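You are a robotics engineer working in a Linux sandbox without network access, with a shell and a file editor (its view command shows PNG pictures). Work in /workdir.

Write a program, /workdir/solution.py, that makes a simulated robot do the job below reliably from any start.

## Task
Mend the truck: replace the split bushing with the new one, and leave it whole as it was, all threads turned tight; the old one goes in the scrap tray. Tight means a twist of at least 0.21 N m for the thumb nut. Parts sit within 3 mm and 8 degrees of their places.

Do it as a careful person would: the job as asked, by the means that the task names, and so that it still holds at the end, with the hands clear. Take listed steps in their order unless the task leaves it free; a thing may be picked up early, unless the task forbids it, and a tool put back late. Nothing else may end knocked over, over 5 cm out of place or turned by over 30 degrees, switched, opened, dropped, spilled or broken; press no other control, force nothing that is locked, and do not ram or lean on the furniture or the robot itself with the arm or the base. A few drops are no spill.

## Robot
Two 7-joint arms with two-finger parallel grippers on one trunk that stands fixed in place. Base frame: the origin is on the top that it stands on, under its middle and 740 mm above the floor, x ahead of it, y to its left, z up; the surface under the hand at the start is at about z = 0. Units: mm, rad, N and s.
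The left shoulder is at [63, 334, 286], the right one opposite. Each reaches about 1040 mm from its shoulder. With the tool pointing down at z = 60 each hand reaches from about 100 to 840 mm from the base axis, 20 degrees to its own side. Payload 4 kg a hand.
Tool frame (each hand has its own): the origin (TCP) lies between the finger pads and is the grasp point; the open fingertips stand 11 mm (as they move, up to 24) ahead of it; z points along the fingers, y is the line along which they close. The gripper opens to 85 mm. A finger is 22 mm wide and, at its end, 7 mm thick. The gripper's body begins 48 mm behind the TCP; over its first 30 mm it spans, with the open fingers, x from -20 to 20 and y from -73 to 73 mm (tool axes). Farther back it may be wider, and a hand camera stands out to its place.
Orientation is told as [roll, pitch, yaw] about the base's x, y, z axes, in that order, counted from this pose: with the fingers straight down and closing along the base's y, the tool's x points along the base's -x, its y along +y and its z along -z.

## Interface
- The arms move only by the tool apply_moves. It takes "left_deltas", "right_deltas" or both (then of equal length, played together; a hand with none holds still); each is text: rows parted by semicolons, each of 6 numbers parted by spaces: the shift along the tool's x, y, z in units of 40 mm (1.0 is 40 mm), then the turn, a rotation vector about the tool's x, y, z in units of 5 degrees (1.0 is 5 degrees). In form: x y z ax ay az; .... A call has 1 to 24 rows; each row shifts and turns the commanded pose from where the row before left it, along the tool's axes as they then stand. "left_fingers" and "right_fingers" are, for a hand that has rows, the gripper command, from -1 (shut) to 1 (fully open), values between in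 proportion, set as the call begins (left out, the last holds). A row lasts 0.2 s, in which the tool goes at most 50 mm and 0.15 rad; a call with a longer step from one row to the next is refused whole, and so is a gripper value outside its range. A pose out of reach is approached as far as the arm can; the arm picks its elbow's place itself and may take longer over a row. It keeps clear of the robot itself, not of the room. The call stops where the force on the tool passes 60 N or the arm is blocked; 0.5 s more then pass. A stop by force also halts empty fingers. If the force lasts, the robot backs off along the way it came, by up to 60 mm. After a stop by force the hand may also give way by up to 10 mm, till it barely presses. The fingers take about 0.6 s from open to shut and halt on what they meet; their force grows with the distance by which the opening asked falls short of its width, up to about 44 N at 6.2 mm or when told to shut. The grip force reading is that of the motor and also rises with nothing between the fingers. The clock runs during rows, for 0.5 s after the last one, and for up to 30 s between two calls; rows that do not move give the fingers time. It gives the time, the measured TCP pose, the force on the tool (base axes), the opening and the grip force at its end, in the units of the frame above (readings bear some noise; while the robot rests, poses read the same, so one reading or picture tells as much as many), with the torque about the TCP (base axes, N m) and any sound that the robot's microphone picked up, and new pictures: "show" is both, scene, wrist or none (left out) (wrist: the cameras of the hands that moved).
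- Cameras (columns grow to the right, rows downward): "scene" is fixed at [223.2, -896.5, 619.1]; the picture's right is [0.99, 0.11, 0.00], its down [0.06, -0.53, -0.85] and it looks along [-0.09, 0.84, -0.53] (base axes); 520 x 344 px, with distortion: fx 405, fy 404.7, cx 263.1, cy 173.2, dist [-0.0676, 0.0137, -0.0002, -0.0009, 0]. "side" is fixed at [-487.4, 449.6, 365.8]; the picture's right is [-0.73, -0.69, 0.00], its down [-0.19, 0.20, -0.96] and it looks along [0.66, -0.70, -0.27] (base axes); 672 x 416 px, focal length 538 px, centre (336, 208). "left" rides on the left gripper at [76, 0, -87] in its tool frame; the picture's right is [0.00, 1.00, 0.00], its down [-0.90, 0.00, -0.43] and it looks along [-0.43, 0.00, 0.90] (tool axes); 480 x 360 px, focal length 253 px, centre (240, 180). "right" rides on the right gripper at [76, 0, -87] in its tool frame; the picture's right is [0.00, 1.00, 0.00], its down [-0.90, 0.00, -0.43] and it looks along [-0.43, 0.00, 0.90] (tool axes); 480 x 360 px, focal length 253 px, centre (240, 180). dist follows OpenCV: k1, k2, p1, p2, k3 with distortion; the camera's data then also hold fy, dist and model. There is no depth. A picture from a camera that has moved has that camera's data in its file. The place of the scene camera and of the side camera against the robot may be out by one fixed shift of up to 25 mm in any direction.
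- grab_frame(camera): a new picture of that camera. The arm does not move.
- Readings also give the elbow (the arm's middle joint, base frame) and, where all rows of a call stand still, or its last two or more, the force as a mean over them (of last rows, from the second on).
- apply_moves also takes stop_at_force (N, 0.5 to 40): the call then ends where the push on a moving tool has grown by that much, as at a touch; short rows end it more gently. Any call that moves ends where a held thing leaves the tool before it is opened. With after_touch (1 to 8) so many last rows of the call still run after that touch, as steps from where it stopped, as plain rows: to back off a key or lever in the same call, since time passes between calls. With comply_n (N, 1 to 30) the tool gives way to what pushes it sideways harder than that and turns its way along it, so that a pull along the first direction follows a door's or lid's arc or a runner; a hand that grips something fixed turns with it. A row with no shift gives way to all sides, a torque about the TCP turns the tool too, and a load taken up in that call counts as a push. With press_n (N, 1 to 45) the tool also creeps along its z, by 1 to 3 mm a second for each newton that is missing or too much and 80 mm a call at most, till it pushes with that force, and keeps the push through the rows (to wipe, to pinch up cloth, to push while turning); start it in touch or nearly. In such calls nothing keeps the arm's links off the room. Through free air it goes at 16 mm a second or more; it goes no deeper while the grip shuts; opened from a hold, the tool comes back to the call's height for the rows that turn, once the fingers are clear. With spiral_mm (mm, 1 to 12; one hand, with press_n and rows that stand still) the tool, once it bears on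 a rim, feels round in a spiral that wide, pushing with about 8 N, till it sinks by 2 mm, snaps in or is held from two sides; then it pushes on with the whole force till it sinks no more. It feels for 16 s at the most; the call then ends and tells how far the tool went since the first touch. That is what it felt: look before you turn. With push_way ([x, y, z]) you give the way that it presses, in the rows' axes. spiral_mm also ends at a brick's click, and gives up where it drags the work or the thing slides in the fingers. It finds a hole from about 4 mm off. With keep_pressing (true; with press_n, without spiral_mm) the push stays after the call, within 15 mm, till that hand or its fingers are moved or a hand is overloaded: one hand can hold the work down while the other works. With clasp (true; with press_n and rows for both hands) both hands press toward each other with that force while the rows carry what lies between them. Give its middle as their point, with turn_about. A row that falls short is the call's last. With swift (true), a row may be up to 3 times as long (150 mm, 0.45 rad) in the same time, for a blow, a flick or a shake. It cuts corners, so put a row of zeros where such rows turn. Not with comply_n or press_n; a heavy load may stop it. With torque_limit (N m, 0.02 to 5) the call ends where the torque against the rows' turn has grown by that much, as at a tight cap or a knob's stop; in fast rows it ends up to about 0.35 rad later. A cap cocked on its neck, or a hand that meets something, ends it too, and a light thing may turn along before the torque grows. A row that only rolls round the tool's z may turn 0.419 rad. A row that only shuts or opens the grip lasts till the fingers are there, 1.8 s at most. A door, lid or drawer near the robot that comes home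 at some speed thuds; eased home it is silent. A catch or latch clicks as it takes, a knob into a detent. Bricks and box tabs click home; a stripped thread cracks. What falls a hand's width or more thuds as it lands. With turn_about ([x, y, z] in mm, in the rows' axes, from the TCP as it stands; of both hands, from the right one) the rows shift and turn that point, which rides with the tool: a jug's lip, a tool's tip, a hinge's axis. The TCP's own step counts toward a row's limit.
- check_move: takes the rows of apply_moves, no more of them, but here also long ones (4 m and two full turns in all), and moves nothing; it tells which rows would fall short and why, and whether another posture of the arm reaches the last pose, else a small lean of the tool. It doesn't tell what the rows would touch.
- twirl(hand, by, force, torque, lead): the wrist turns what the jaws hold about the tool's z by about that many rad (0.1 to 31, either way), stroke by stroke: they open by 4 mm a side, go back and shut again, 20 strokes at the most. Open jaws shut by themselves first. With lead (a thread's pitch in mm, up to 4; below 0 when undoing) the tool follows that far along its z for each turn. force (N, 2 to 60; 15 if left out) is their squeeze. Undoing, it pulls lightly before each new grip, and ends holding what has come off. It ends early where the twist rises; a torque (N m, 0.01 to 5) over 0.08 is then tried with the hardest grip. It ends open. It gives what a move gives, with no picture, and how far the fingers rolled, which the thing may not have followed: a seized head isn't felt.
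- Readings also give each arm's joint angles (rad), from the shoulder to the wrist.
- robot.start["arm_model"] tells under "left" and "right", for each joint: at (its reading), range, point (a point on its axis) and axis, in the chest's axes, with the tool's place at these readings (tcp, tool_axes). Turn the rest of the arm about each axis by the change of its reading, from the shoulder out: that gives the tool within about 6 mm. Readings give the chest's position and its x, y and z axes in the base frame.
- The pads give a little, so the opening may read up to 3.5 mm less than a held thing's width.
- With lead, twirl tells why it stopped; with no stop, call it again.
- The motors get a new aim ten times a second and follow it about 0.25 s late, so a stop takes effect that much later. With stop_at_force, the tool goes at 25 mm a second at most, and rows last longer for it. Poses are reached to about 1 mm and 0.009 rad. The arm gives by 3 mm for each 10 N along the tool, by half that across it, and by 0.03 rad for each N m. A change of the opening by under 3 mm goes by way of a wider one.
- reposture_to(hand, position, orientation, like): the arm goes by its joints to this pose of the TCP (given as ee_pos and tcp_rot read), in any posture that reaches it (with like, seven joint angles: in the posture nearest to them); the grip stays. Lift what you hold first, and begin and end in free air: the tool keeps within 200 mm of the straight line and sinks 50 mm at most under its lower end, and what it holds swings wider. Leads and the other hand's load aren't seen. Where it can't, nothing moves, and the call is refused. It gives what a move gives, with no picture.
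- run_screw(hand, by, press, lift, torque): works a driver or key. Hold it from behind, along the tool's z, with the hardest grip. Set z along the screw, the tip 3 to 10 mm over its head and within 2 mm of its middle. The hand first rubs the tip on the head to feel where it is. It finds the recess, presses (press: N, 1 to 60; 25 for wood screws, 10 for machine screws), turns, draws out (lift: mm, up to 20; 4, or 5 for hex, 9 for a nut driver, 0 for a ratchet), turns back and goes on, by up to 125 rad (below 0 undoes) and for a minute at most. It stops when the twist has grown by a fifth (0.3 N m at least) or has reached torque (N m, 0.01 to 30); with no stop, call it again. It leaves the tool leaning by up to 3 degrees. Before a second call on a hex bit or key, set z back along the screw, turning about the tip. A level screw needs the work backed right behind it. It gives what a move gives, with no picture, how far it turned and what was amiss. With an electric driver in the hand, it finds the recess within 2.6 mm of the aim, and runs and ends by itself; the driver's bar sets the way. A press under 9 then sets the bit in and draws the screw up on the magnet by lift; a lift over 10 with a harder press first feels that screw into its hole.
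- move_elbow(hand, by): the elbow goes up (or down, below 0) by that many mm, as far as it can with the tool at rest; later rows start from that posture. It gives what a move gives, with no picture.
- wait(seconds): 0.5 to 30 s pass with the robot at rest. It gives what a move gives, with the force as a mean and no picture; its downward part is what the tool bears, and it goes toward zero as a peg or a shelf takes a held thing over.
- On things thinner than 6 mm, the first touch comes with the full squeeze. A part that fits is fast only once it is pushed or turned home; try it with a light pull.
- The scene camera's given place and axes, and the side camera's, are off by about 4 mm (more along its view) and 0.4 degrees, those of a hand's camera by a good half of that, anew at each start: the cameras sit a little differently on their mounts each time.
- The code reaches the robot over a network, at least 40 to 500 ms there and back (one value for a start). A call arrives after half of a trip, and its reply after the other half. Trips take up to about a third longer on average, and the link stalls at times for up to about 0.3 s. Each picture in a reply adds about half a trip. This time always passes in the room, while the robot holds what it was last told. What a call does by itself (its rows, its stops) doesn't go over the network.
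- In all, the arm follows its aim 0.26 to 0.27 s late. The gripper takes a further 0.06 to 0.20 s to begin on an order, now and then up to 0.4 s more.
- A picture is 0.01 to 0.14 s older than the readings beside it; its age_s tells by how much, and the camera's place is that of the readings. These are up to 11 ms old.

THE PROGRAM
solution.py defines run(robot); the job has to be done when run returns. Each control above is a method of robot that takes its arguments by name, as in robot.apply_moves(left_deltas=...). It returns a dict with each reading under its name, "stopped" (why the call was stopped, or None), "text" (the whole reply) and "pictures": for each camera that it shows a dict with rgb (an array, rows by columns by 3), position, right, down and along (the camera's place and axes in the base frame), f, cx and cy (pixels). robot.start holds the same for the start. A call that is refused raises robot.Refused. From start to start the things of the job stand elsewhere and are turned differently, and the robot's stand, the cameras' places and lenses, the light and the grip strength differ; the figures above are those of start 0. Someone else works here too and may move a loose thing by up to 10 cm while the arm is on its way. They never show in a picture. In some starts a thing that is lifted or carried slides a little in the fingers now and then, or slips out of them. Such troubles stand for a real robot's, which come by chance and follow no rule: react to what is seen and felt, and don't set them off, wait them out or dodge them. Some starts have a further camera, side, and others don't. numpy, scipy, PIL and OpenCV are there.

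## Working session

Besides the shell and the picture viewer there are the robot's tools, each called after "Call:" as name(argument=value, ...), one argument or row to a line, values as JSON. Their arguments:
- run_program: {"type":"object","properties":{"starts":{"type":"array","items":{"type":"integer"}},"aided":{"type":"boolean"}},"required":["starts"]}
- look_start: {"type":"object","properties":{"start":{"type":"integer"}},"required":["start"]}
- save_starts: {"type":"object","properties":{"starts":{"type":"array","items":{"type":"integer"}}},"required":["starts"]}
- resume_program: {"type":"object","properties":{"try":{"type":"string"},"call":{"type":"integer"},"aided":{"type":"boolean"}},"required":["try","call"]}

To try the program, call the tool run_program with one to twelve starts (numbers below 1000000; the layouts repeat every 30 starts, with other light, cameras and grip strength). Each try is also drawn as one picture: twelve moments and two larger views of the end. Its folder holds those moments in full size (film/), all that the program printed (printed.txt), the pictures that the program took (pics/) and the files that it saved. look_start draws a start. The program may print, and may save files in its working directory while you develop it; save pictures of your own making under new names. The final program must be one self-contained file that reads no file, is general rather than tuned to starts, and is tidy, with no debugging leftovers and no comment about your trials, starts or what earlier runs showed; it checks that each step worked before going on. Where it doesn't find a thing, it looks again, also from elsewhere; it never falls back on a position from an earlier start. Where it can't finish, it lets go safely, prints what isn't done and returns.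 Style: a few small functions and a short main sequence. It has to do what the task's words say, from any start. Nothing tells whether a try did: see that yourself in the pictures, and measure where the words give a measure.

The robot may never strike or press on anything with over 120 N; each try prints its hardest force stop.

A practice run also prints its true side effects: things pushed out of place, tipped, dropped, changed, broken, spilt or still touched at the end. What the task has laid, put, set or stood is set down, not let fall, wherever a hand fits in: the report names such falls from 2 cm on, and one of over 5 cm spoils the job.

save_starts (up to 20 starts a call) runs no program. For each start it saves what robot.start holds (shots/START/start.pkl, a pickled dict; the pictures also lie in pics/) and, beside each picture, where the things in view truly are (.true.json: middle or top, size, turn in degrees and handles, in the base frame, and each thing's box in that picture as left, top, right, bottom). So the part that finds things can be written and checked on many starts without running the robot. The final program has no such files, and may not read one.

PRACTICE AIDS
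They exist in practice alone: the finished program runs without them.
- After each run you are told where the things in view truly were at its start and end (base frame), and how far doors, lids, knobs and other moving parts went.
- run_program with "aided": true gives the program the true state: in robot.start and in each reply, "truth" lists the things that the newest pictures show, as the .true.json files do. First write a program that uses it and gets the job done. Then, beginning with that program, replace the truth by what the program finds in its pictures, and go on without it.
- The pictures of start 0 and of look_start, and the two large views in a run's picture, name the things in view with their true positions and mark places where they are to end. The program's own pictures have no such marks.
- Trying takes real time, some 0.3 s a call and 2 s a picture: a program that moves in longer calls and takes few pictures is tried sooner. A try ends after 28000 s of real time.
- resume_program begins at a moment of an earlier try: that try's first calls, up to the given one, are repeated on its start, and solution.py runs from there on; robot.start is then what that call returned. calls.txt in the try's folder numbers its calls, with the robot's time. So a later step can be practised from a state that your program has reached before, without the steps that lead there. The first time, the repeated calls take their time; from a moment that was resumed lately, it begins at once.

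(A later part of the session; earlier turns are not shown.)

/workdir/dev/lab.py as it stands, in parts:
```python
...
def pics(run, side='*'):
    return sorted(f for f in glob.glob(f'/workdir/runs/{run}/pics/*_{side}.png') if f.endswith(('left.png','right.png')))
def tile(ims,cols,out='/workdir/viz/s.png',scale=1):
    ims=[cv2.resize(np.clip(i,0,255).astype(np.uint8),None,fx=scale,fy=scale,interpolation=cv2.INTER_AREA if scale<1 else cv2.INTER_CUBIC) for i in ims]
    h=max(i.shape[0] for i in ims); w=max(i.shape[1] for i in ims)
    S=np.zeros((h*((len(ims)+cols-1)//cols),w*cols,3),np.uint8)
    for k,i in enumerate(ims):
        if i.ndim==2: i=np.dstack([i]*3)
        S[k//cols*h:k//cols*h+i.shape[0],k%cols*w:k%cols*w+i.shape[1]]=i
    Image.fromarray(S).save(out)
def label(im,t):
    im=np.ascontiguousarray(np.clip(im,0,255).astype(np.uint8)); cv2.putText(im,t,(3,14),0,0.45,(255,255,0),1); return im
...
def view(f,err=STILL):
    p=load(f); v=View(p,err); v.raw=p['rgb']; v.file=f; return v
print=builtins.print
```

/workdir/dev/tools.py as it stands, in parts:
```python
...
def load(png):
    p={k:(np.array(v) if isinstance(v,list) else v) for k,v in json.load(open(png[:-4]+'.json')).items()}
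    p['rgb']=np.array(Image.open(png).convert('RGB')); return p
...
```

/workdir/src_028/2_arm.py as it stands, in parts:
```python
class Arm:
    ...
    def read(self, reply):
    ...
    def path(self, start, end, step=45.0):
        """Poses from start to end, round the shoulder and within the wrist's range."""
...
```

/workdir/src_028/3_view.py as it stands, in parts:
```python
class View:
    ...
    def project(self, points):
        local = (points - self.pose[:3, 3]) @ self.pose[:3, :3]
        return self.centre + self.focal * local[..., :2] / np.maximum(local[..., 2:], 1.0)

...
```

Call:
run_program(
  starts=[115,116,117,118,119,120,121,122,123,124,125,126],
)

```text
start 115: the program ran to its end; ended at 847 s after 404 calls; force stops 0; side effects: none; picture: runs/031_start115/film.png
truly, at the start (base frame, mm): new bushing middle [435.0, -553.0, 8.0], turned -26.0 degrees; wheel hanger middle [328.0, -379.0, 67.0], turned -45.0 degrees; cone bushing middle [311.0, -396.0, 67.0], turned -45.0 degrees; thick washer middle [311.0, -396.0, 76.0], turned -45.0 degrees; thumb nut middle [311.0, -396.0, 87.0], turned -45.0 degrees; split bushing middle [311.0, -396.0, 48.0], turned -45.0 degrees; truck scrap top [64.0, -177.0, 4.0], turned -45.0 degrees; leaflet middle [510.0, -138.0, 133.0], turned -54.0 degrees; peg board middle [573.0, -629.0, 11.0], turned -45.0 degrees; sun stick middle [297.0, 71.0, 9.0], turned -134.0 degrees
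truly, at the end (base frame, mm): new bushing middle [311.0, -396.0, 47.0], turned -27.0 degrees; wheel hanger middle [329.0, -379.0, 67.0], turned -45.0 degrees; cone bushing middle [311.0, -396.0, 67.0], turned 165.0 degrees; thick washer middle [311.0, -396.0, 76.0], turned -44.0 degrees; thumb nut middle [311.0, -396.0, 87.0], turned -114.0 degrees; split bushing middle [72.0, -171.0, 12.0], turned 179.0 degrees; truck scrap top [64.0, -177.0, 4.0], turned -45.0 degrees; sun stick middle [297.0, 71.0, 9.0], turned -134.0 degrees; leaflet middle [510.0, -138.0, 133.0], turned -54.0 degrees; scrap tray middle [64.0, -177.0, 14.0], turned -45.0 degrees; peg board middle [573.0, -629.0, 11.0], turned -45.0 degrees

start 116: the program ran to its end; ended at 747 s after 413 calls; force stops 0; side effects: none; picture: runs/031_start116/film.png
truly, at the start (base frame, mm): new bushing middle [490.0, -725.0, 8.0], turned -26.0 degrees; wheel hanger middle [328.0, -379.0, 67.0], turned -45.0 degrees; cone bushing middle [311.0, -396.0, 67.0], turned -45.0 degrees; thick washer middle [311.0, -396.0, 76.0], turned -45.0 degrees; thumb nut middle [311.0, -396.0, 87.0], turned -45.0 degrees; split bushing middle [311.0, -396.0, 48.0], turned -45.0 degrees; truck scrap top [64.0, -177.0, 4.0], turned -45.0 degrees; leaflet middle [529.0, -225.0, 133.0], turned -61.0 degrees; peg board middle [573.0, -629.0, 11.0], turned -45.0 degrees; sun stick middle [297.0, 71.0, 9.0], turned -134.0 degrees
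truly, at the end (base frame, mm): new bushing middle [311.0, -396.0, 47.0], turned -41.0 degrees; wheel hanger middle [329.0, -378.0, 67.0], turned -46.0 degrees; cone bushing middle [311.0, -396.0, 67.0], turned 166.0 degrees; thick washer middle [311.0, -396.0, 76.0], turned -64.0 degrees; thumb nut middle [311.0, -396.0, 87.0], turned -160.0 degrees; split bushing middle [66.0, -175.0, 12.0], turned 6.0 degrees; truck scrap top [64.0, -177.0, 4.0], turned -45.0 degrees; leaflet middle [529.0, -225.0, 133.0], turned -61.0 degrees; sun stick middle [297.0, 71.0, 9.0], turned -134.0 degrees; scrap tray middle [64.0, -177.0, 14.0], turned -45.0 degrees; peg board middle [573.0, -629.0, 11.0], turned -45.0 degrees

start 117: the program ran to its end; ended at 789 s after 411 calls; force stops 0; side effects: none; picture: runs/031_start117/film.png
truly, at the start (base frame, mm): new bushing middle [460.0, -322.0, 8.0], turned -157.0 degrees; wheel hanger middle [293.0, -344.0, 67.0], turned -45.0 degrees; cone bushing middle [276.0, -361.0, 67.0], turned -45.0 degrees; thick washer middle [276.0, -361.0, 76.0], turned -45.0 degrees; thumb nut middle [276.0, -361.0, 87.0], turned -45.0 degrees; split bushing middle [276.0, -361.0, 48.0], turned -45.0 degrees; truck scrap top [28.0, -141.0, 4.0], turned -45.0 degrees; leaflet middle [489.0, -108.0, 133.0], turned -40.0 degrees; peg board middle [537.0, -594.0, 11.0], turned -45.0 degrees; sun stick middle [262.0, 106.0, 9.0], turned -134.0 degrees
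truly, at the end (base frame, mm): new bushing middle [276.0, -361.0, 47.0], turned 67.0 degrees; wheel hanger middle [293.0, -343.0, 67.0], turned -46.0 degrees; cone bushing middle [275.0, -361.0, 67.0], turned -14.0 degrees; thick washer middle [275.0, -361.0, 76.0], turned -44.0 degrees; thumb nut middle [276.0, -361.0, 87.0], turned -90.0 degrees; split bushing middle [30.0, -139.0, 12.0], turned -50.0 degrees; truck scrap top [28.0, -141.0, 4.0], turned -45.0 degrees; sun stick middle [262.0, 106.0, 9.0], turned -134.0 degrees; leaflet middle [489.0, -108.0, 133.0], turned -40.0 degrees; scrap tray middle [28.0, -141.0, 14.0], turned -45.0 degrees; peg board middle [537.0, -594.0, 11.0], turned -45.0 degrees

start 118: the program ran to its end; ended at 691 s after 389 calls; force stops 0; side effects: none; picture: runs/031_start118/film.png
truly, at the start (base frame, mm): new bushing middle [26.0, -144.0, 8.0], turned 157.0 degrees; wheel hanger middle [164.0, -150.0, 67.0], turned -90.0 degrees; cone bushing middle [140.0, -150.0, 67.0], turned -90.0 degrees; thick washer middle [140.0, -150.0, 76.0], turned -90.0 degrees; thumb nut middle [140.0, -150.0, 87.0], turned -90.0 degrees; truck scrap top [120.0, 180.0, 4.0], turned -90.0 degrees; leaflet middle [500.0, -224.0, 133.0], turned -103.0 degrees; peg board middle [160.0, -500.0, 11.0], turned -90.0 degrees; sun stick middle [460.0, 190.0, 9.0], turned -179.0 degrees
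truly, at the end (base frame, mm): new bushing middle [140.0, -150.0, 47.0], turned 173.0 degrees; wheel hanger middle [165.0, -150.0, 67.0], turned -90.0 degrees; cone bushing middle [140.0, -150.0, 67.0], turned -74.0 degrees; thick washer middle [140.0, -150.0, 76.0], turned -74.0 degrees; thumb nut middle [140.0, -150.0, 87.0], turned 163.0 degrees; split bushing middle [124.0, 174.0, 12.0], turned 18.0 degrees; truck scrap top [120.0, 180.0, 4.0], turned -90.0 degrees; leaflet middle [500.0, -224.0, 133.0], turned -103.0 degrees; scrap tray middle [120.0, 180.0, 14.0], turned -90.0 degrees; peg board middle [160.0, -500.0, 11.0], turned -90.0 degrees

start 119: the program ran to its end; ended at 781 s after 419 calls; force stops 0; side effects: none; picture: runs/031_start119/film.png
truly, at the start (base frame, mm): new bushing middle [365.0, -525.0, 8.0], turned -67.0 degrees; wheel hanger middle [293.0, -344.0, 67.0], turned -45.0 degrees; cone bushing middle [276.0, -361.0, 67.0], turned -45.0 degrees; thick washer middle [276.0, -361.0, 76.0], turned -45.0 degrees; thumb nut middle [276.0, -361.0, 87.0], turned -45.0 degrees; split bushing middle [276.0, -361.0, 48.0], turned -45.0 degrees; truck scrap top [28.0, -141.0, 4.0], turned -45.0 degrees; leaflet middle [383.0, -123.0, 133.0], turned -47.0 degrees; peg board middle [537.0, -594.0, 11.0], turned -45.0 degrees; sun stick middle [262.0, 106.0, 9.0], turned -134.0 degrees
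truly, at the end (base frame, mm): new bushing middle [276.0, -361.0, 47.0], turned -142.0 degrees; wheel hanger middle [293.0, -343.0, 67.0], turned -45.0 degrees; cone bushing middle [275.0, -361.0, 67.0], turned -60.0 degrees; thick washer middle [275.0, -361.0, 76.0], turned 137.0 degrees; thumb nut middle [276.0, -361.0, 87.0], turned -108.0 degrees; split bushing middle [31.0, -133.0, 12.0], turned 0.0 degrees; truck scrap top [28.0, -142.0, 4.0], turned -45.0 degrees; leaflet middle [383.0, -123.0, 133.0], turned -47.0 degrees; sun stick middle [262.0, 106.0, 9.0], turned -134.0 degrees; scrap tray middle [28.0, -142.0, 14.0], turned -45.0 degrees; peg board middle [537.0, -594.0, 11.0], turned -45.0 degrees

start 120: the program ran to its end; ended at 832 s after 473 calls; force stops 0; side effects: none; picture: runs/031_start120/film.png
truly, at the start (base frame, mm): new bushing middle [31.0, -220.0, 8.0], turned 78.0 degrees; wheel hanger middle [164.0, -150.0, 67.0], turned -90.0 degrees; cone bushing middle [140.0, -150.0, 67.0], turned -90.0 degrees; thick washer middle [140.0, -150.0, 76.0], turned -90.0 degrees; thumb nut middle [140.0, -150.0, 87.0], turned -90.0 degrees; split bushing middle [140.0, -150.0, 48.0], turned -90.0 degrees; truck scrap top [120.0, 180.0, 4.0], turned -90.0 degrees; leaflet middle [478.0, -199.0, 133.0], turned -73.0 degrees; peg board middle [160.0, -500.0, 11.0], turned -90.0 degrees; sun stick middle [460.0, 190.0, 9.0], turned -179.0 degrees
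truly, at the end (base frame, mm): new bushing middle [140.0, -150.0, 48.0], turned 69.0 degrees; wheel hanger middle [270.0, -219.0, 40.0], turned -97.0 degrees; cone bushing middle [161.0, 40.0, 6.0], turned -179.0 degrees; thick washer middle [240.0, 39.0, 3.0], turned -59.0 degrees; thumb nut middle [20.0, -140.0, 8.0], turned 109.0 degrees; split bushing middle [119.0, 179.0, 12.0], turned 24.0 degrees; truck scrap top [120.0, 180.0, 4.0], turned -90.0 degrees; leaflet middle [478.0, -199.0, 133.0], turned -73.0 degrees; peg board middle [160.0, -500.0, 11.0], turned -90.0 degrees
Trying again: the wheel hanger has slipped out of the fingers.
Trying again: the fingers have missed the wheel hanger.
Trying again: the fingers have missed the wheel hanger.
Trying again: the fingers have missed the wheel hanger.
Trying again: the fingers have missed the wheel hanger.
Trying again: the fingers have missed the wheel hanger.
Trying again: the fingers have missed the wheel hanger.
Trying again: the fingers have missed the wheel hanger.
Trying again: the fingers have missed the wheel hanger.
Trying again: the fingers have missed the wheel hanger.
Stopped: the wheel hanger could not be put in its place. Not done: mount the new bushing and the other parts, and tighten the nut; check the finished truck.

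start 121: the program ran to its end; ended at 4173 s after 1807 calls; force stops 0; side effects: none; picture: runs/031_start121/film.png
truly, at the start (base frame, mm): new bushing middle [257.0, -289.0, 8.0], turned -90.0 degrees; wheel hanger middle [164.0, -150.0, 67.0], turned -90.0 degrees; cone bushing middle [140.0, -150.0, 67.0], turned -90.0 degrees; thick washer middle [140.0, -150.0, 76.0], turned -90.0 degrees; thumb nut middle [140.0, -150.0, 87.0], turned -90.0 degrees; split bushing middle [140.0, -150.0, 48.0], turned -90.0 degrees; truck scrap top [120.0, 180.0, 4.0], turned -90.0 degrees; leaflet middle [462.0, -243.0, 133.0], turned -86.0 degrees; sun stick middle [460.0, 190.0, 9.0], turned -179.0 degrees; peg board middle [160.0, -500.0, 11.0], turned -90.0 degrees
truly, at the end (base frame, mm): new bushing middle [140.0, -150.0, 48.0], turned -1.0 degrees; wheel hanger middle [272.0, 120.0, 28.0], turned -90.0 degrees; cone bushing middle [159.0, 40.0, 6.0], turned -149.0 degrees; thick washer middle [280.0, -221.0, 3.0], turned -162.0 degrees; thumb nut middle [6.0, -271.0, 8.0], turned 107.0 degrees; split bushing middle [119.0, 183.0, 12.0], turned 41.0 degrees; truck scrap top [120.0, 180.0, 4.0], turned -90.0 degrees; leaflet middle [462.0, -243.0, 133.0], turned -86.0 degrees; sun stick middle [460.0, 190.0, 9.0], turned -179.0 degrees; peg board middle [160.0, -500.0, 11.0], turned -90.0 degrees
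Trying again: the fingers have missed the thumb nut.
Trying again: no hand gets at the thumb nut.
Trying again: no hand gets at the thumb nut.
Trying again: the thumb nut does not stay where it was seen.
Taking the hanger off: the thumb nut is nowhere to be seen.
Trying again: the left hand does not get to [  13. -259.   58.].
Trying again: the left hand does not get to [  14. -257.  350.].
Trying again: no hand gets at the thumb nut.
Trying again: no hand gets at the thumb nut.
Trying again: something is in the left hand's way.
Trying again: something is in the left hand's way.
Trying again: something is in the left hand's way.
Trying again: the thumb nut does not stay where it was seen.
solution.py:550: RuntimeWarning: invalid value encountered in divide
  coloured = fftconvolve(sample(mask, pixels), face / face.sum(), "same")
Stopped: the thumb nut is nowhere to be seen. Not done: mount the new bushing and the other parts, and tighten the nut; check the finished truck.

start 122: the program ran to its end; ended at 753 s after 419 calls; force stops 0; side effects: none; picture: runs/031_start122/film.png
truly, at the start (base frame, mm): new bushing middle [290.0, -262.0, 8.0], turned 157.0 degrees; wheel hanger middle [164.0, -150.0, 67.0], turned -90.0 degrees; cone bushing middle [140.0, -150.0, 67.0], turned -90.0 degrees; thumb nut middle [140.0, -150.0, 87.0], turned -90.0 degrees; truck scrap top [120.0, 180.0, 4.0], turned -90.0 degrees; leaflet middle [475.0, -262.0, 133.0], turned -74.0 degrees; peg board middle [160.0, -500.0, 11.0], turned -90.0 degrees
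truly, at the end (base frame, mm): new bushing middle [140.0, -150.0, 47.0], turned -143.0 degrees; wheel hanger middle [165.0, -150.0, 67.0], turned -90.0 degrees; cone bushing middle [140.0, -150.0, 67.0], turned -15.0 degrees; thick washer middle [139.0, -150.0, 76.0], turned -89.0 degrees; thumb nut middle [140.0, -150.0, 87.0], turned 167.0 degrees; split bushing middle [121.0, 173.0, 12.0], turned 20.0 degrees; truck scrap top [120.0, 180.0, 4.0], turned -90.0 degrees; leaflet middle [475.0, -262.0, 133.0], turned -74.0 degrees; scrap tray middle [120.0, 180.0, 14.0], turned -90.0 degrees; peg board middle [160.0, -500.0, 11.0], turned -90.0 degrees
Trying again: the thick washer has slipped out of the fingers.

start 123: the program ran to its end; ended at 814 s after 436 calls; force stops 0; side effects: none; picture: runs/031_start123/film.png
truly, at the start (base frame, mm): new bushing middle [422.0, -604.0, 18.0], turned 107.0 degrees; wheel hanger middle [293.0, -344.0, 67.0], turned -45.0 degrees; cone bushing middle [276.0, -361.0, 67.0], turned -45.0 degrees; thick washer middle [276.0, -361.0, 76.0], turned -45.0 degrees; thumb nut middle [276.0, -361.0, 87.0], turned -45.0 degrees; split bushing middle [276.0, -361.0, 48.0], turned -45.0 degrees; truck scrap top [28.0, -141.0, 4.0], turned -45.0 degrees; leaflet middle [453.0, -138.0, 133.0], turned -59.0 degrees; peg board middle [407.0, -597.0, 11.0], turned -44.0 degrees; sun stick middle [262.0, 106.0, 9.0], turned -134.0 degrees
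truly, at the end (base frame, mm): new bushing middle [276.0, -361.0, 47.0], turned -26.0 degrees; wheel hanger middle [293.0, -343.0, 67.0], turned -45.0 degrees; cone bushing middle [275.0, -361.0, 67.0], turned -16.0 degrees; thick washer middle [275.0, -361.0, 76.0], turned -25.0 degrees; thumb nut middle [276.0, -361.0, 87.0], turned -124.0 degrees; split bushing middle [30.0, -141.0, 12.0], turned -49.0 degrees; truck scrap top [28.0, -141.0, 4.0], turned -45.0 degrees; leaflet middle [453.0, -138.0, 133.0], turned -59.0 degrees; peg board middle [408.0, -597.0, 11.0], turned -44.0 degrees; sun stick middle [262.0, 106.0, 9.0], turned -134.0 degrees; scrap tray middle [28.0, -141.0, 14.0], turned -45.0 degrees
Trying again: the fingers have missed the new bushing.

start 124: the program ran to its end; ended at 880 s after 477 calls; force stops 0; side effects: none; picture: runs/031_start124/film.png
truly, at the start (base frame, mm): new bushing middle [507.0, -648.0, 18.0], turned 177.0 degrees; wheel hanger middle [293.0, -344.0, 67.0], turned -45.0 degrees; cone bushing middle [276.0, -361.0, 67.0], turned -45.0 degrees; thick washer middle [276.0, -361.0, 76.0], turned -45.0 degrees; thumb nut middle [276.0, -361.0, 87.0], turned -45.0 degrees; split bushing middle [276.0, -361.0, 48.0], turned -45.0 degrees; truck scrap top [28.0, -141.0, 4.0], turned -45.0 degrees; leaflet middle [411.0, -156.0, 133.0], turned -51.0 degrees; peg board middle [506.0, -682.0, 11.0], turned -80.0 degrees
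truly, at the end (base frame, mm): new bushing middle [276.0, -361.0, 47.0], turned 133.0 degrees; wheel hanger middle [293.0, -343.0, 67.0], turned -45.0 degrees; cone bushing middle [276.0, -361.0, 67.0], turned -66.0 degrees; thick washer middle [275.0, -361.0, 76.0], turned -20.0 degrees; thumb nut middle [276.0, -361.0, 87.0], turned -60.0 degrees; split bushing middle [26.0, -140.0, 12.0], turned -180.0 degrees; truck scrap top [28.0, -142.0, 4.0], turned -45.0 degrees; leaflet middle [411.0, -156.0, 133.0], turned -51.0 degrees; sun stick middle [262.0, 106.0, 9.0], turned -134.0 degrees; scrap tray middle [28.0, -142.0, 14.0], turned -45.0 degrees
Trying again: something beside the new bushing is in the fingers' way.
Trying again: something beside the new bushing is in the fingers' way.

start 125: the program ran to its end; ended at 824 s after 407 calls; force stops 0; side effects: none; picture: runs/031_start125/film.png
truly, at the start (base frame, mm): new bushing middle [398.0, -257.0, 8.0], turned 34.0 degrees; wheel hanger middle [293.0, -344.0, 67.0], turned -45.0 degrees; cone bushing middle [276.0, -361.0, 67.0], turned -45.0 degrees; thick washer middle [276.0, -361.0, 76.0], turned -45.0 degrees; thumb nut middle [276.0, -361.0, 87.0], turned -45.0 degrees; split bushing middle [276.0, -361.0, 48.0], turned -45.0 degrees; truck scrap top [28.0, -141.0, 4.0], turned -45.0 degrees; leaflet middle [523.0, -157.0, 133.0], turned -39.0 degrees; peg board middle [537.0, -594.0, 11.0], turned -45.0 degrees; sun stick middle [262.0, 106.0, 9.0], turned -134.0 degrees
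truly, at the end (base frame, mm): new bushing middle [276.0, -360.0, 47.0], turned 95.0 degrees; wheel hanger middle [293.0, -343.0, 67.0], turned -46.0 degrees; cone bushing middle [275.0, -361.0, 67.0], turned -44.0 degrees; thick washer middle [275.0, -361.0, 76.0], turned 117.0 degrees; thumb nut middle [276.0, -361.0, 87.0], turned 74.0 degrees; split bushing middle [30.0, -140.0, 12.0], turned -140.0 degrees; truck scrap top [28.0, -141.0, 4.0], turned -45.0 degrees; sun stick middle [262.0, 106.0, 9.0], turned -134.0 degrees; leaflet middle [523.0, -157.0, 133.0], turned -39.0 degrees; scrap tray middle [28.0, -141.0, 14.0], turned -45.0 degrees; peg board middle [537.0, -594.0, 11.0], turned -45.0 degrees

start 126: the program ran to its end; ended at 822 s after 458 calls; force stops 0; side effects: none; picture: runs/031_start126/film.png
truly, at the start (base frame, mm): new bushing middle [412.0, -555.0, 8.0], turned 170.0 degrees; wheel hanger middle [293.0, -344.0, 67.0], turned -45.0 degrees; cone bushing middle [276.0, -361.0, 67.0], turned -45.0 degrees; thick washer middle [276.0, -361.0, 76.0], turned -45.0 degrees; thumb nut middle [276.0, -361.0, 87.0], turned -45.0 degrees; split bushing middle [276.0, -361.0, 48.0], turned -45.0 degrees; truck scrap top [28.0, -141.0, 4.0], turned -45.0 degrees; leaflet middle [538.0, -54.0, 133.0], turned -46.0 degrees; peg board middle [537.0, -594.0, 11.0], turned -45.0 degrees
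truly, at the end (base frame, mm): new bushing middle [275.0, -361.0, 47.0], turned 81.0 degrees; wheel hanger middle [293.0, -343.0, 67.0], turned -46.0 degrees; cone bushing middle [275.0, -361.0, 67.0], turned -15.0 degrees; thick washer middle [275.0, -361.0, 76.0], turned 6.0 degrees; thumb nut middle [276.0, -361.0, 87.0], turned 170.0 degrees; split bushing middle [32.0, -139.0, 12.0], turned -33.0 degrees; truck scrap top [28.0, -141.0, 4.0], turned -45.0 degrees; sun stick middle [262.0, 106.0, 9.0], turned -134.0 degrees; scrap tray middle [28.0, -141.0, 14.0], turned -45.0 degrees; peg board middle [537.0, -594.0, 11.0], turned -45.0 degrees; leaflet middle [538.0, -54.0, 133.0], turned -46.0 degrees
Trying again: the thumb nut has slipped out of the fingers.
```

```bash
cd /workdir && cp solution.py dev/solution_031.py && ls runs/031_start120 runs/031_start120/film; wc -l runs/031_start12[01]/calls.txt; head -c 1500 runs/031_start121/calls.txt; ls runs/031_start121/pics | wc -l
```

```text
runs/031_start120:
calls.txt
film
film.png
pics
printed.txt
solution.py

runs/031_start120/film:
00_0s.png
01_40s.png
02_76s.png
03_114s.png
04_146s.png
05_209s.png
06_260s.png
07_357s.png
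08_445s.png
09_610s.png
10_716s.png
11_832s.png
  473 runs/031_start120/calls.txt
 1806 runs/031_start121/calls.txt
 2279 total
1 1.2 s apply_moves
2 3.4 s apply_moves
3 3.9 s grab_frame
4 6.0 s apply_moves
5 6.4 s grab_frame
6 8.4 s apply_moves
7 8.9 s grab_frame
8 10.9 s apply_moves
9 11.3 s grab_frame
10 15.6 s reposture_to
11 17.8 s apply_moves
12 18.4 s check_move
13 20.8 s apply_moves
14 22.4 s apply_moves
15 22.9 s grab_frame
16 23.6 s check_move
17 27.0 s apply_moves
18 27.4 s grab_frame
19 28.1 s check_move
20 31.5 s apply_moves
21 31.9 s grab_frame
22 32.6 s check_move
23 36.2 s apply_moves
24 36.6 s grab_frame
25 38.0 s check_move
26 39.9 s apply_moves
27 40.4 s grab_frame
28 41.1 s check_move
29 44.5 s apply_moves
30 45.0 s grab_frame
31 45.7 s check_move
32 49.1 s apply_moves
33 49.5 s grab_frame
34 50.3 s check_move
35 53.6 s apply_moves
36 56.5 s reposture_to
37 57.0 s grab_frame
38 70.5 s check_move
39 72.1 s apply_moves
40 73.5 s apply_moves
41 75.6 s apply_moves
42 76.9 s apply_moves
43 79.8 s apply_moves
44 81.9 s apply_moves
45 86.8 s apply_moves
46 88.2 s apply_moves
47 92.7 s apply_moves
48 94.1 s apply_moves
49 96.1 s apply_moves
50 100.7 s apply_moves
51 102.0 s apply_moves
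52 106.6 s apply_moves
53 108.0 s apply_moves
54 112.6 s apply_moves
55 114.3 s apply_moves
56 118.9 s apply_moves
57 120.3 s apply_moves
58 122.3 s apply_moves
59 126.9 s apply_moves
60 128.8 s apply_moves
61 133.6 s apply_moves
62 135.7 s apply_moves
63 140.2 s apply_moves
64 141.6 s apply_moves
65 146.1 s apply_moves
66 147.5 s apply_moves
67 148.9 s apply_moves
68 150.5 s apply_moves
69 155.0 s apply_mov840
```

View /workdir/runs/031_start120/film.png

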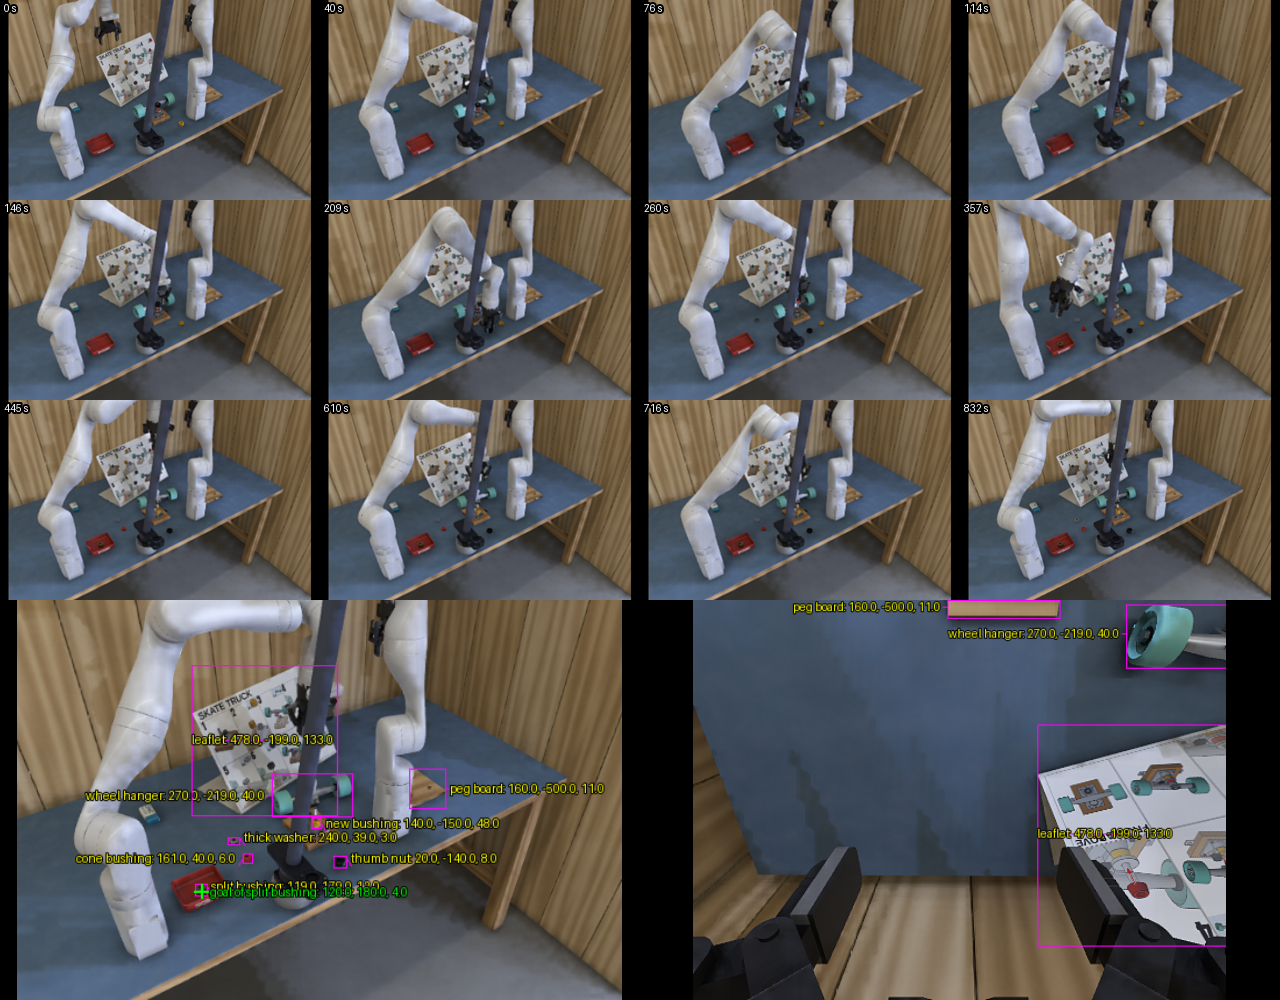

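View /workdir/runs/031_start121/film.png

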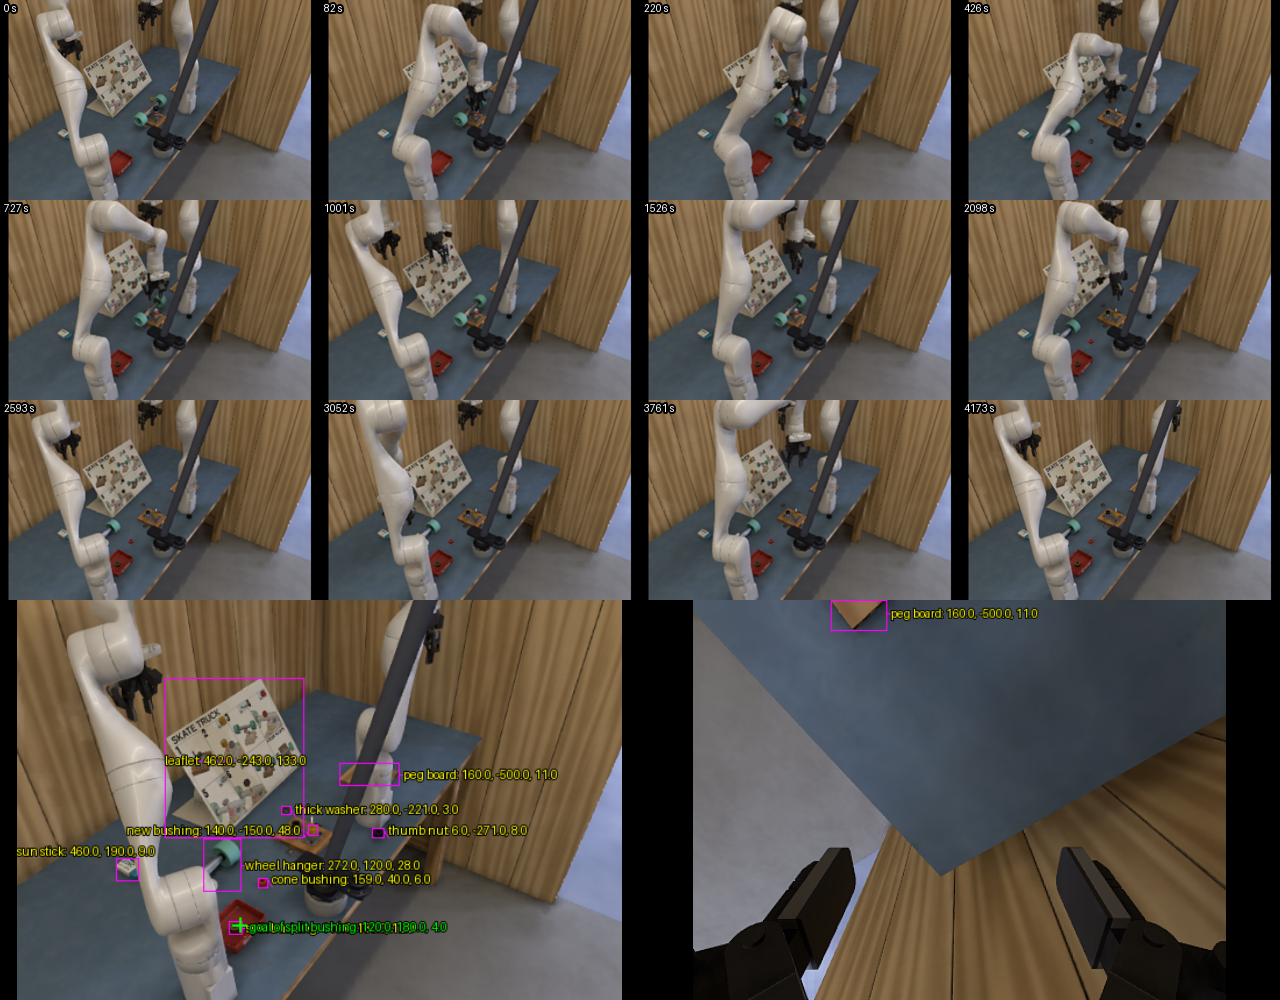

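```bash
cd /workdir && cat dev/lab.py | head -60; ls runs/031_start121/pics | head -4; python3 - <<'E'
import json,glob
import numpy as np
fs=sorted(glob.glob('/workdir/runs/031_start121/pics/*.json'))
print(len(fs)); print(open(fs[5]).read()[:600])
E
```

```text
import sys, glob, json, os, time
sys.path.insert(0,'/workdir/dev')
from tools import load
from PIL import Image, ImageDraw
src=''.join(open(f).read() for f in sorted(glob.glob('/workdir/src/*.py')))
exec(compile(src,'src','exec'))
def pics(run, side='*'):
    return sorted(f for f in glob.glob(f'/workdir/runs/{run}/pics/*_{side}.png') if f.endswith(('left.png','right.png')))
def tile(ims,cols,out='/workdir/viz/s.png',scale=1):
    ims=[cv2.resize(np.clip(i,0,255).astype(np.uint8),None,fx=scale,fy=scale,interpolation=cv2.INTER_AREA if scale<1 else cv2.INTER_CUBIC) for i in ims]
    h=max(i.shape[0] for i in ims); w=max(i.shape[1] for i in ims)
    S=np.zeros((h*((len(ims)+cols-1)//cols),w*cols,3),np.uint8)
    for k,i in enumerate(ims):
        if i.ndim==2: i=np.dstack([i]*3)
        S[k//cols*h:k//cols*h+i.shape[0],k%cols*w:k%cols*w+i.shape[1]]=i
    Image.fromarray(S).save(out)
def label(im,t):
    im=np.ascontiguousarray(np.clip(im,0,255).astype(np.uint8)); cv2.putText(im,t,(3,14),0,0.45,(255,255,0),1); return im
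def draw(view,shape,pose,s=3,pad=12,box=None,gain=1.3,im=None):
    pts,px,n=outline(view,shape,pose)
    if box is None:
        lo=np.maximum(px.min(0)-pad,0).astype(int); hi=np.minimum(px.max(0)+pad,[480,360]).astype(int)
    else: lo,hi=np.array(box[:2]),np.array(box[2:])
    im=cv2.resize(view.raw[lo[1]:hi[1],lo[0]:hi[0]].astype(np.float32)*gain,None,fx=s,fy=s,interpolation=cv2.INTER_CUBIC)
    im=np.ascontiguousarray(np.clip(im,0,255).astype(np.uint8))
    for p in px:
        q=(p-lo+0.5)*s-0.5
        cv2.circle(im,(int(round(q[0])),int(round(q[1]))),1,(255,0,255),-1)
    return im
def view(f,err=STILL):
    p=load(f); v=View(p,err); v.raw=p['rgb']; v.file=f; return v
print=builtins.print
000_left.json
000_left.png
000_right.json
000_right.png
420
{"position": [208.2, 20.1, 488.7], "right": [0.0037, 1.0, 0.0009], "down": [0.9988, -0.0037, -0.0471], "along": [-0.0471, 0.0011, -0.9989], "f": 253.4, "cx": 240.0, "cy": 180.0, "age_s": 0.045}
```

```bash
cd /workdir && cat > dev/t28.py <<'E'
exec(open('/workdir/dev/lab.py').read())
fs=pics('031_start121')
for f in fs[:48]:
    j=json.load(open(f[:-4]+'.json')); print(os.path.basename(f), np.round(j['position']), np.round(j['along'],2))
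E
python3 dev/t28.py | tail -36
```

```text
040_left.png [  96. -211.  247.] [ 0.25  0.35 -0.9 ]
046_left.png [  79. -106.  247.] [ 0.34 -0.25 -0.9 ]
1003_left.png [ 167. -147.  223.] [ 0.18 -0.   -0.98]
1018_left.png [202. 119. 169.] [ 0.6  0.  -0.8]
1023_left.png [ 201. -242.  233.] [-0.32  0.45 -0.83]
1029_left.png [ 189. -100.  257.] [-0.25 -0.35 -0.9 ]
1032_left.png [ 208. -205.  257.] [-0.35  0.25 -0.9 ]
1036_left.png [ 102. -224.  257.] [ 0.25  0.35 -0.9 ]
1039_left.png [  84. -119.  257.] [ 0.35 -0.25 -0.9 ]
1046_left.png [  17. -250.  210.] [-0.16 -0.29 -0.94]
1061_left.png [  79. -105.  258.] [ 0.35 -0.25 -0.9 ]
1064_left.png [  96. -212.  257.] [ 0.25  0.35 -0.9 ]
1068_left.png [ 201. -193.  256.] [-0.35  0.25 -0.9 ]
1071_left.png [184. -89. 256.] [-0.25 -0.35 -0.9 ]
1081_left.png [  78. -104.  257.] [ 0.34 -0.25 -0.9 ]
1084_left.png [  96. -211.  257.] [ 0.25  0.35 -0.9 ]
1087_left.png [ 201. -194.  256.] [-0.35  0.25 -0.9 ]
1091_left.png [183. -87. 257.] [-0.25 -0.35 -0.9 ]
1101_left.png [  78. -103.  256.] [ 0.35 -0.25 -0.9 ]
1104_left.png [  95. -211.  257.] [ 0.25  0.35 -0.9 ]
1107_left.png [ 201. -194.  256.] [-0.35  0.25 -0.9 ]
1111_left.png [183. -88. 257.] [-0.25 -0.35 -0.9 ]
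1114_left.png [183. -87. 418.] [-0.25 -0.35 -0.9 ]
1117_left.png [ 201. -193.  417.] [-0.35  0.25 -0.9 ]
1121_left.png [  95. -211.  417.] [ 0.25  0.35 -0.9 ]
1124_left.png [  78. -106.  417.] [ 0.35 -0.25 -0.9 ]
1131_left.png [ 169. -155.  258.] [-0.27 -0.34 -0.9 ]
1136_left.png [ 119. -187.  199.] [-0.   -0.31 -0.95]
1140_left.png [ 170. -156.  256.] [-0.27 -0.33 -0.9 ]
1143_left.png [ 170. -155.  416.] [-0.27 -0.33 -0.9 ]
1146_left.png [ 180. -264.  417.] [-0.33  0.27 -0.9 ]
1150_left.png [  74. -275.  416.] [ 0.27  0.34 -0.9 ]
1153_left.png [  62. -168.  417.] [ 0.33 -0.27 -0.9 ]
1159_left.png [ 164. -158.  259.] [-0.27 -0.33 -0.9 ]
1164_left.png [ 117. -213.  200.] [-0.   -0.11 -0.99]
1168_left.png [ 168. -156.  256.] [-0.27 -0.34 -0.9 ]
```

```bash
cd /workdir && sed -i "s/return sorted(f for f in glob.glob(f'\/workdir\/runs\/{run}\/pics\/\*_{side}.png') if f.endswith(('left.png','right.png')))/return sorted((f for f in glob.glob(f'\/workdir\/runs\/{run}\/pics\/*_{side}.png') if f.endswith(('left.png','right.png'))), key=lambda f:int(os.path.basename(f).split('_')[0]))/" dev/lab.py && cat > dev/t28.py <<'E'
exec(open('/workdir/dev/lab.py').read())
fs=pics('031_start121')
for k,f in enumerate(fs[:46]):
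    j=json.load(open(f[:-4]+'.json')); print(k,os.path.basename(f), np.round(j['position']), np.round(j['along'],2))
E
python3 dev/t28.py | tail -32
```

```text
14 134_left.png [  95. -182.  180.] [-0.43  0.   -0.9 ]
15 156_left.png [160. -36. 170.] [-0.01  0.43 -0.9 ]
16 179_left.png [342.  16. 173.] [ 0.21  0.37 -0.9 ]
17 186_left.png [ 158. -150.  222.] [ 0.23 -0.   -0.97]
18 202_left.png [200. 121. 170.] [ 0.6 -0.  -0.8]
19 221_left.png [143.  74. 154.] [-0.12  0.71 -0.7 ]
20 228_left.png [139.  79. 148.] [-0.13  0.7  -0.7 ]
21 234_left.png [ 182. -289.  170.] [ 0.43  0.   -0.9 ]
22 251_left.png [ 140. -226.  220.] [-0.    0.43 -0.9 ]
23 265_left.png [198. 121. 168.] [ 0.61  0.   -0.79]
24 276_left.png [ 143. -150.  220.] [ 0.23 -0.   -0.97]
25 284_left.png [ 156. -150.  224.] [ 0.22 -0.   -0.98]
26 290_left.png [316.  44. 171.] [ 0.37  0.22 -0.9 ]
27 304_left.png [ 218. -149.  219.] [-0.43 -0.   -0.9 ]
28 317_left.png [213. -13. 171.] [-0.31  0.3  -0.9 ]
29 331_left.png [ 214. -149.  219.] [-0.43 -0.   -0.9 ]
30 344_left.png [  94. -202.  177.] [-0.41  0.11 -0.9 ]
31 359_left.png [  77. -130.  416.] [-0.33 -0.28 -0.9 ]
32 362_left.png [  69. -238.  417.] [-0.28  0.33 -0.9 ]
33 365_left.png [ -38. -229.  417.] [ 0.33  0.28 -0.9 ]
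34 369_left.png [ -29. -123.  417.] [ 0.28 -0.32 -0.9 ]
35 377_left.png [  77. -104.  257.] [ 0.35 -0.25 -0.9 ]
36 380_left.png [  96. -212.  256.] [ 0.25  0.35 -0.9 ]
37 383_left.png [ 202. -195.  256.] [-0.35  0.25 -0.9 ]
38 388_left.png [184. -88. 257.] [-0.25 -0.35 -0.9 ]
39 399_left.png [  79. -104.  258.] [ 0.35 -0.25 -0.9 ]
40 402_left.png [  96. -211.  257.] [ 0.25  0.35 -0.9 ]
41 405_left.png [ 202. -194.  257.] [-0.35  0.25 -0.9 ]
42 409_left.png [183. -88. 257.] [-0.25 -0.35 -0.9 ]
43 412_left.png [182. -89. 419.] [-0.25 -0.35 -0.9 ]
44 415_left.png [ 202. -193.  417.] [-0.35  0.25 -0.9 ]
45 420_left.png [  96. -212.  417.] [ 0.25  0.35 -0.9 ]
```

```bash
cd /workdir && cat > dev/t28.py <<'E'
exec(open('/workdir/dev/lab.py').read())
fs=pics('031_start121')
ims=[]
for k in (12,13,14,21,30,31,32,33,34):
    v=view(fs[k]); im=label(v.raw*1.2,os.path.basename(fs[k]))
    for p,c in (((6,-271,16),(0,255,0)),):
        q=v.project(np.array(p,float)); cv2.circle(im,(int(q[0]),int(q[1])),18,c,1)
    ims.append(im)
tile(ims,3)
E
python3 dev/t28.py; sed -n 340,360p runs/031_start121/calls.txt | tr '\n' ';'
```

```text
340 707.3 s check_move;341 707.8 s check_move;342 710.0 s apply_moves;343 715.8 s apply_moves;344 718.0 s apply_moves;345 720.9 s reposture_to;346 721.5 s check_move;347 724.9 s apply_moves;348 726.8 s apply_moves;349 727.3 s grab_frame;350 728.0 s check_move;351 731.3 s apply_moves;352 731.8 s grab_frame;353 732.7 s check_move;354 736.0 s apply_moves;355 736.5 s grab_frame;356 737.2 s check_move;357 740.7 s apply_moves;358 744.4 s reposture_to;359 744.8 s grab_frame;360 755.6 s check_move;
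```

View /workdir/viz/s.png

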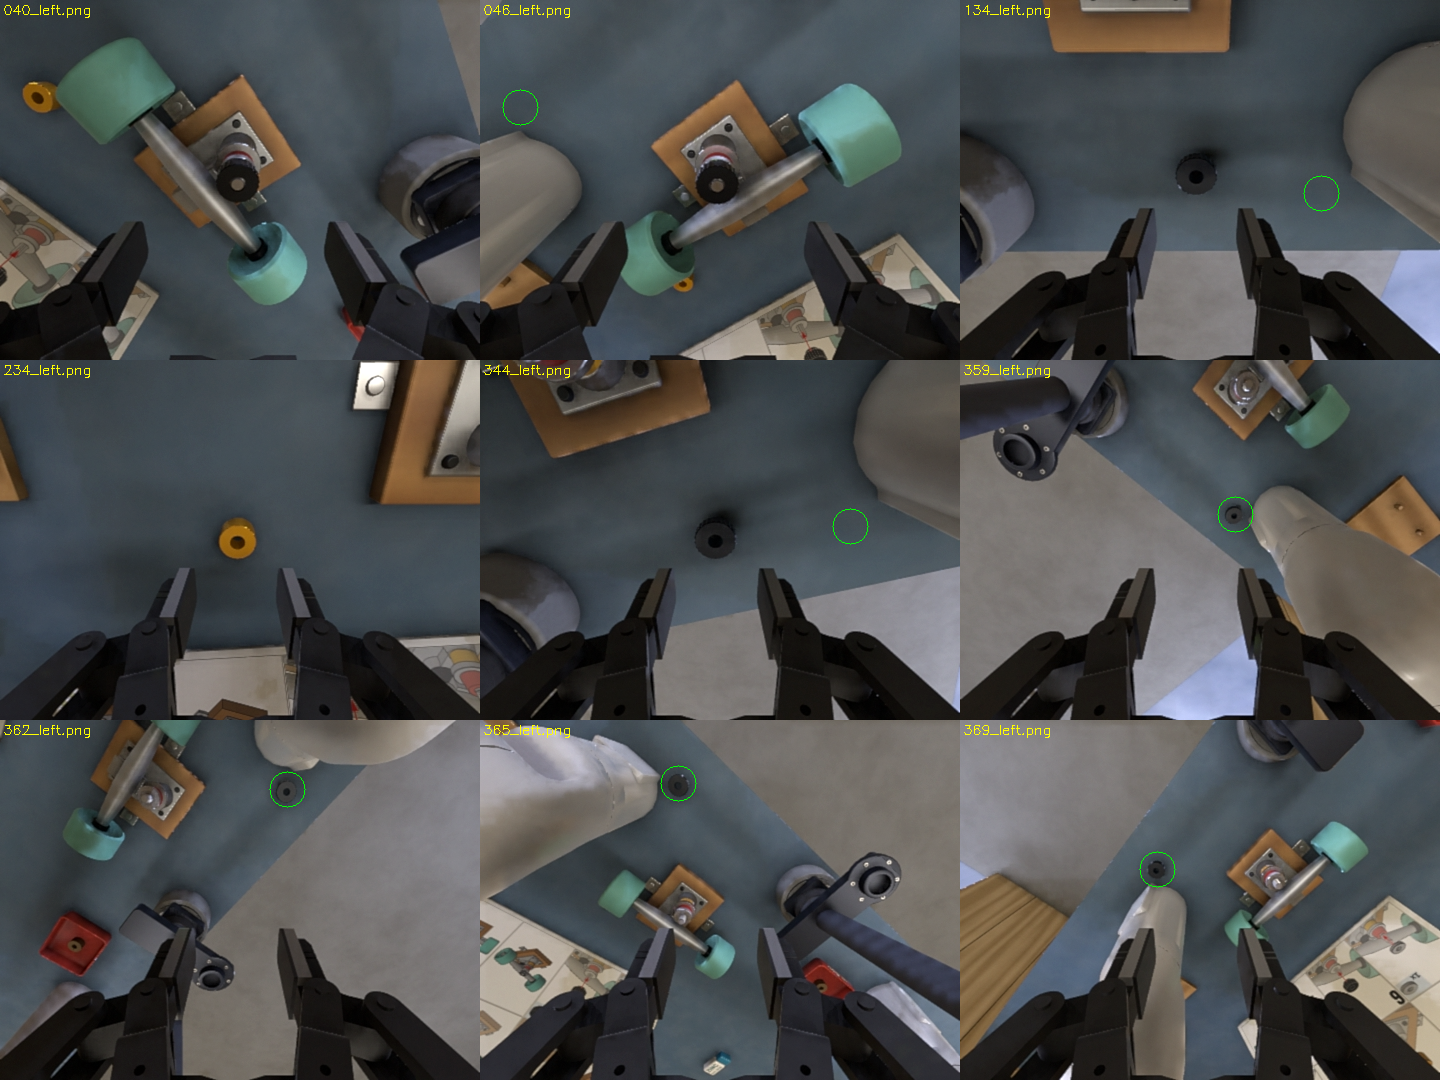

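```bash
cd /workdir && cat dev/x5.py | head -70; cat dev/ed.py; cat dev/log.sh
```

```text
def run(robot):
    arm = Arm(robot, "left")
    def tell(tag):
        r = robot.grab_frame(camera="left"); log_truth(arm, r)
        t = [t for t in r["truth"] if t["name"] == "wheel hanger"]
        print(tag, arm.position, arm.width, arm.force, t and (t[0]["centre"], t[0]["yaw"], t[0]["tilt"]))
        return t and t[0]
    def orbit(c):
        for roll in (45, 135, 225, 315):
            arm.go(at_height(arm.aim, 170)); arm.go(arm.upright(np.r_[c[:2], 170], roll * DEG)); t = tell("orbit")
        return t
    yaw = 6.4 * DEG
    pose = frame((250, -58, 0), turn(UP * yaw)) @ frame(32.5 * UP, turn(Y * 86 * DEG)) @ frame(-AXLE)
    ring = carry(pose, 3 * UP)
    def tool(place, lean=0):
        return backed(frame(place, attitude(yaw, lean * DEG)), 10)
    def lay(sign, end=-40):
        arm.slide(-40, 3, 4); tell("stands"); start = arm.aim
        for dx, dz in ((-32, -3), (-60, -16), (-78, end)):
            arm.move(shifted(start, sign * dx * way(yaw) + dz * UP), 8); tell(f"drawn {dx}")
        arm.fingers(52); arm.move(shifted(arm.aim, 60 * UP)); return tell("laid")
    arm.fingers(52)
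    arm.go(tool(ring + 70 * UP, 0))
    arm.go(tool(ring, 0), 10, within=1); arm.fingers(26)
    arm.go(tool(ring + 25 * UP, 0), 10); arm.go(tool(ring + (0, 10, 25)), 10); arm.fingers(32); tell("lifted")
    t = lay(-1, -25); t = orbit(t["centre"])
    yaw = (t["yaw"] + 90) * DEG; yaw = (yaw + 90 * DEG) % math.pi - 90 * DEG
    pose = frame(t["centre"], turn(UP * yaw) @ turn(Y * (360 - t["tilt"]) * DEG)) @ frame((-24, 0, -11.5))
    ring = carry(pose, 3 * UP); print("ring", ring)
    arm.go(at_height(tool(ring), 170)); arm.go(tool(ring + 70 * UP)); tell("hover")
    arm.go(tool(ring), 10, within=1); arm.fingers(26); tell("gripped")
    arm.go(tool(ring + 25 * UP), 10); tell("lifted 25"); arm.go(tool(np.r_[ring[:2], 95]), 10); tell("lifted"); arm.fingers(32); arm.play([STILL] * 3); tell("loosened")
    t = lay(1); orbit(t["centre"])
def sub(p, *pairs):
    p='/workdir/src/'+p; s=open(p).read()
    for a,b in pairs:
        assert s.count(a)==1,(p,a,s.count(a))
        s=s.replace(a,b)
    open(p,'w').write(s)
def cut(p, start, end, new):
    p='/workdir/src/'+p; s=open(p).read(); a=s.index(start); b=s.index(end,a) if end else len(s)
    open(p,'w').write(s[:a]+new+s[b:])
G,A,V,F,T,J='1_geo.py','2_arm.py','3_view.py','4_fit.py','5_things.py','6_job.py'
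#!/bin/bash
# short log of a run
f=/workdir/runs/$1/log.txt; [ -f $f ] || f=/workdir/runs/$1/printed.txt
cat $f | grep -v "stroke\|regrip_nut\|shut_on\|check \[\|WARN\|None\|fingers<\|release<" | sed -e 's/..stopped in row \([0-9]*\).*the force on the tool changed.*/touch\1/' -e 's/ Tz[-0-9.]* / /' -e 's/  */ /g' -e "s/'stops so far[^']*'//" -e 's/ sw[-0-9]* j\[[^]]*\]//' | cut -c1-200
```

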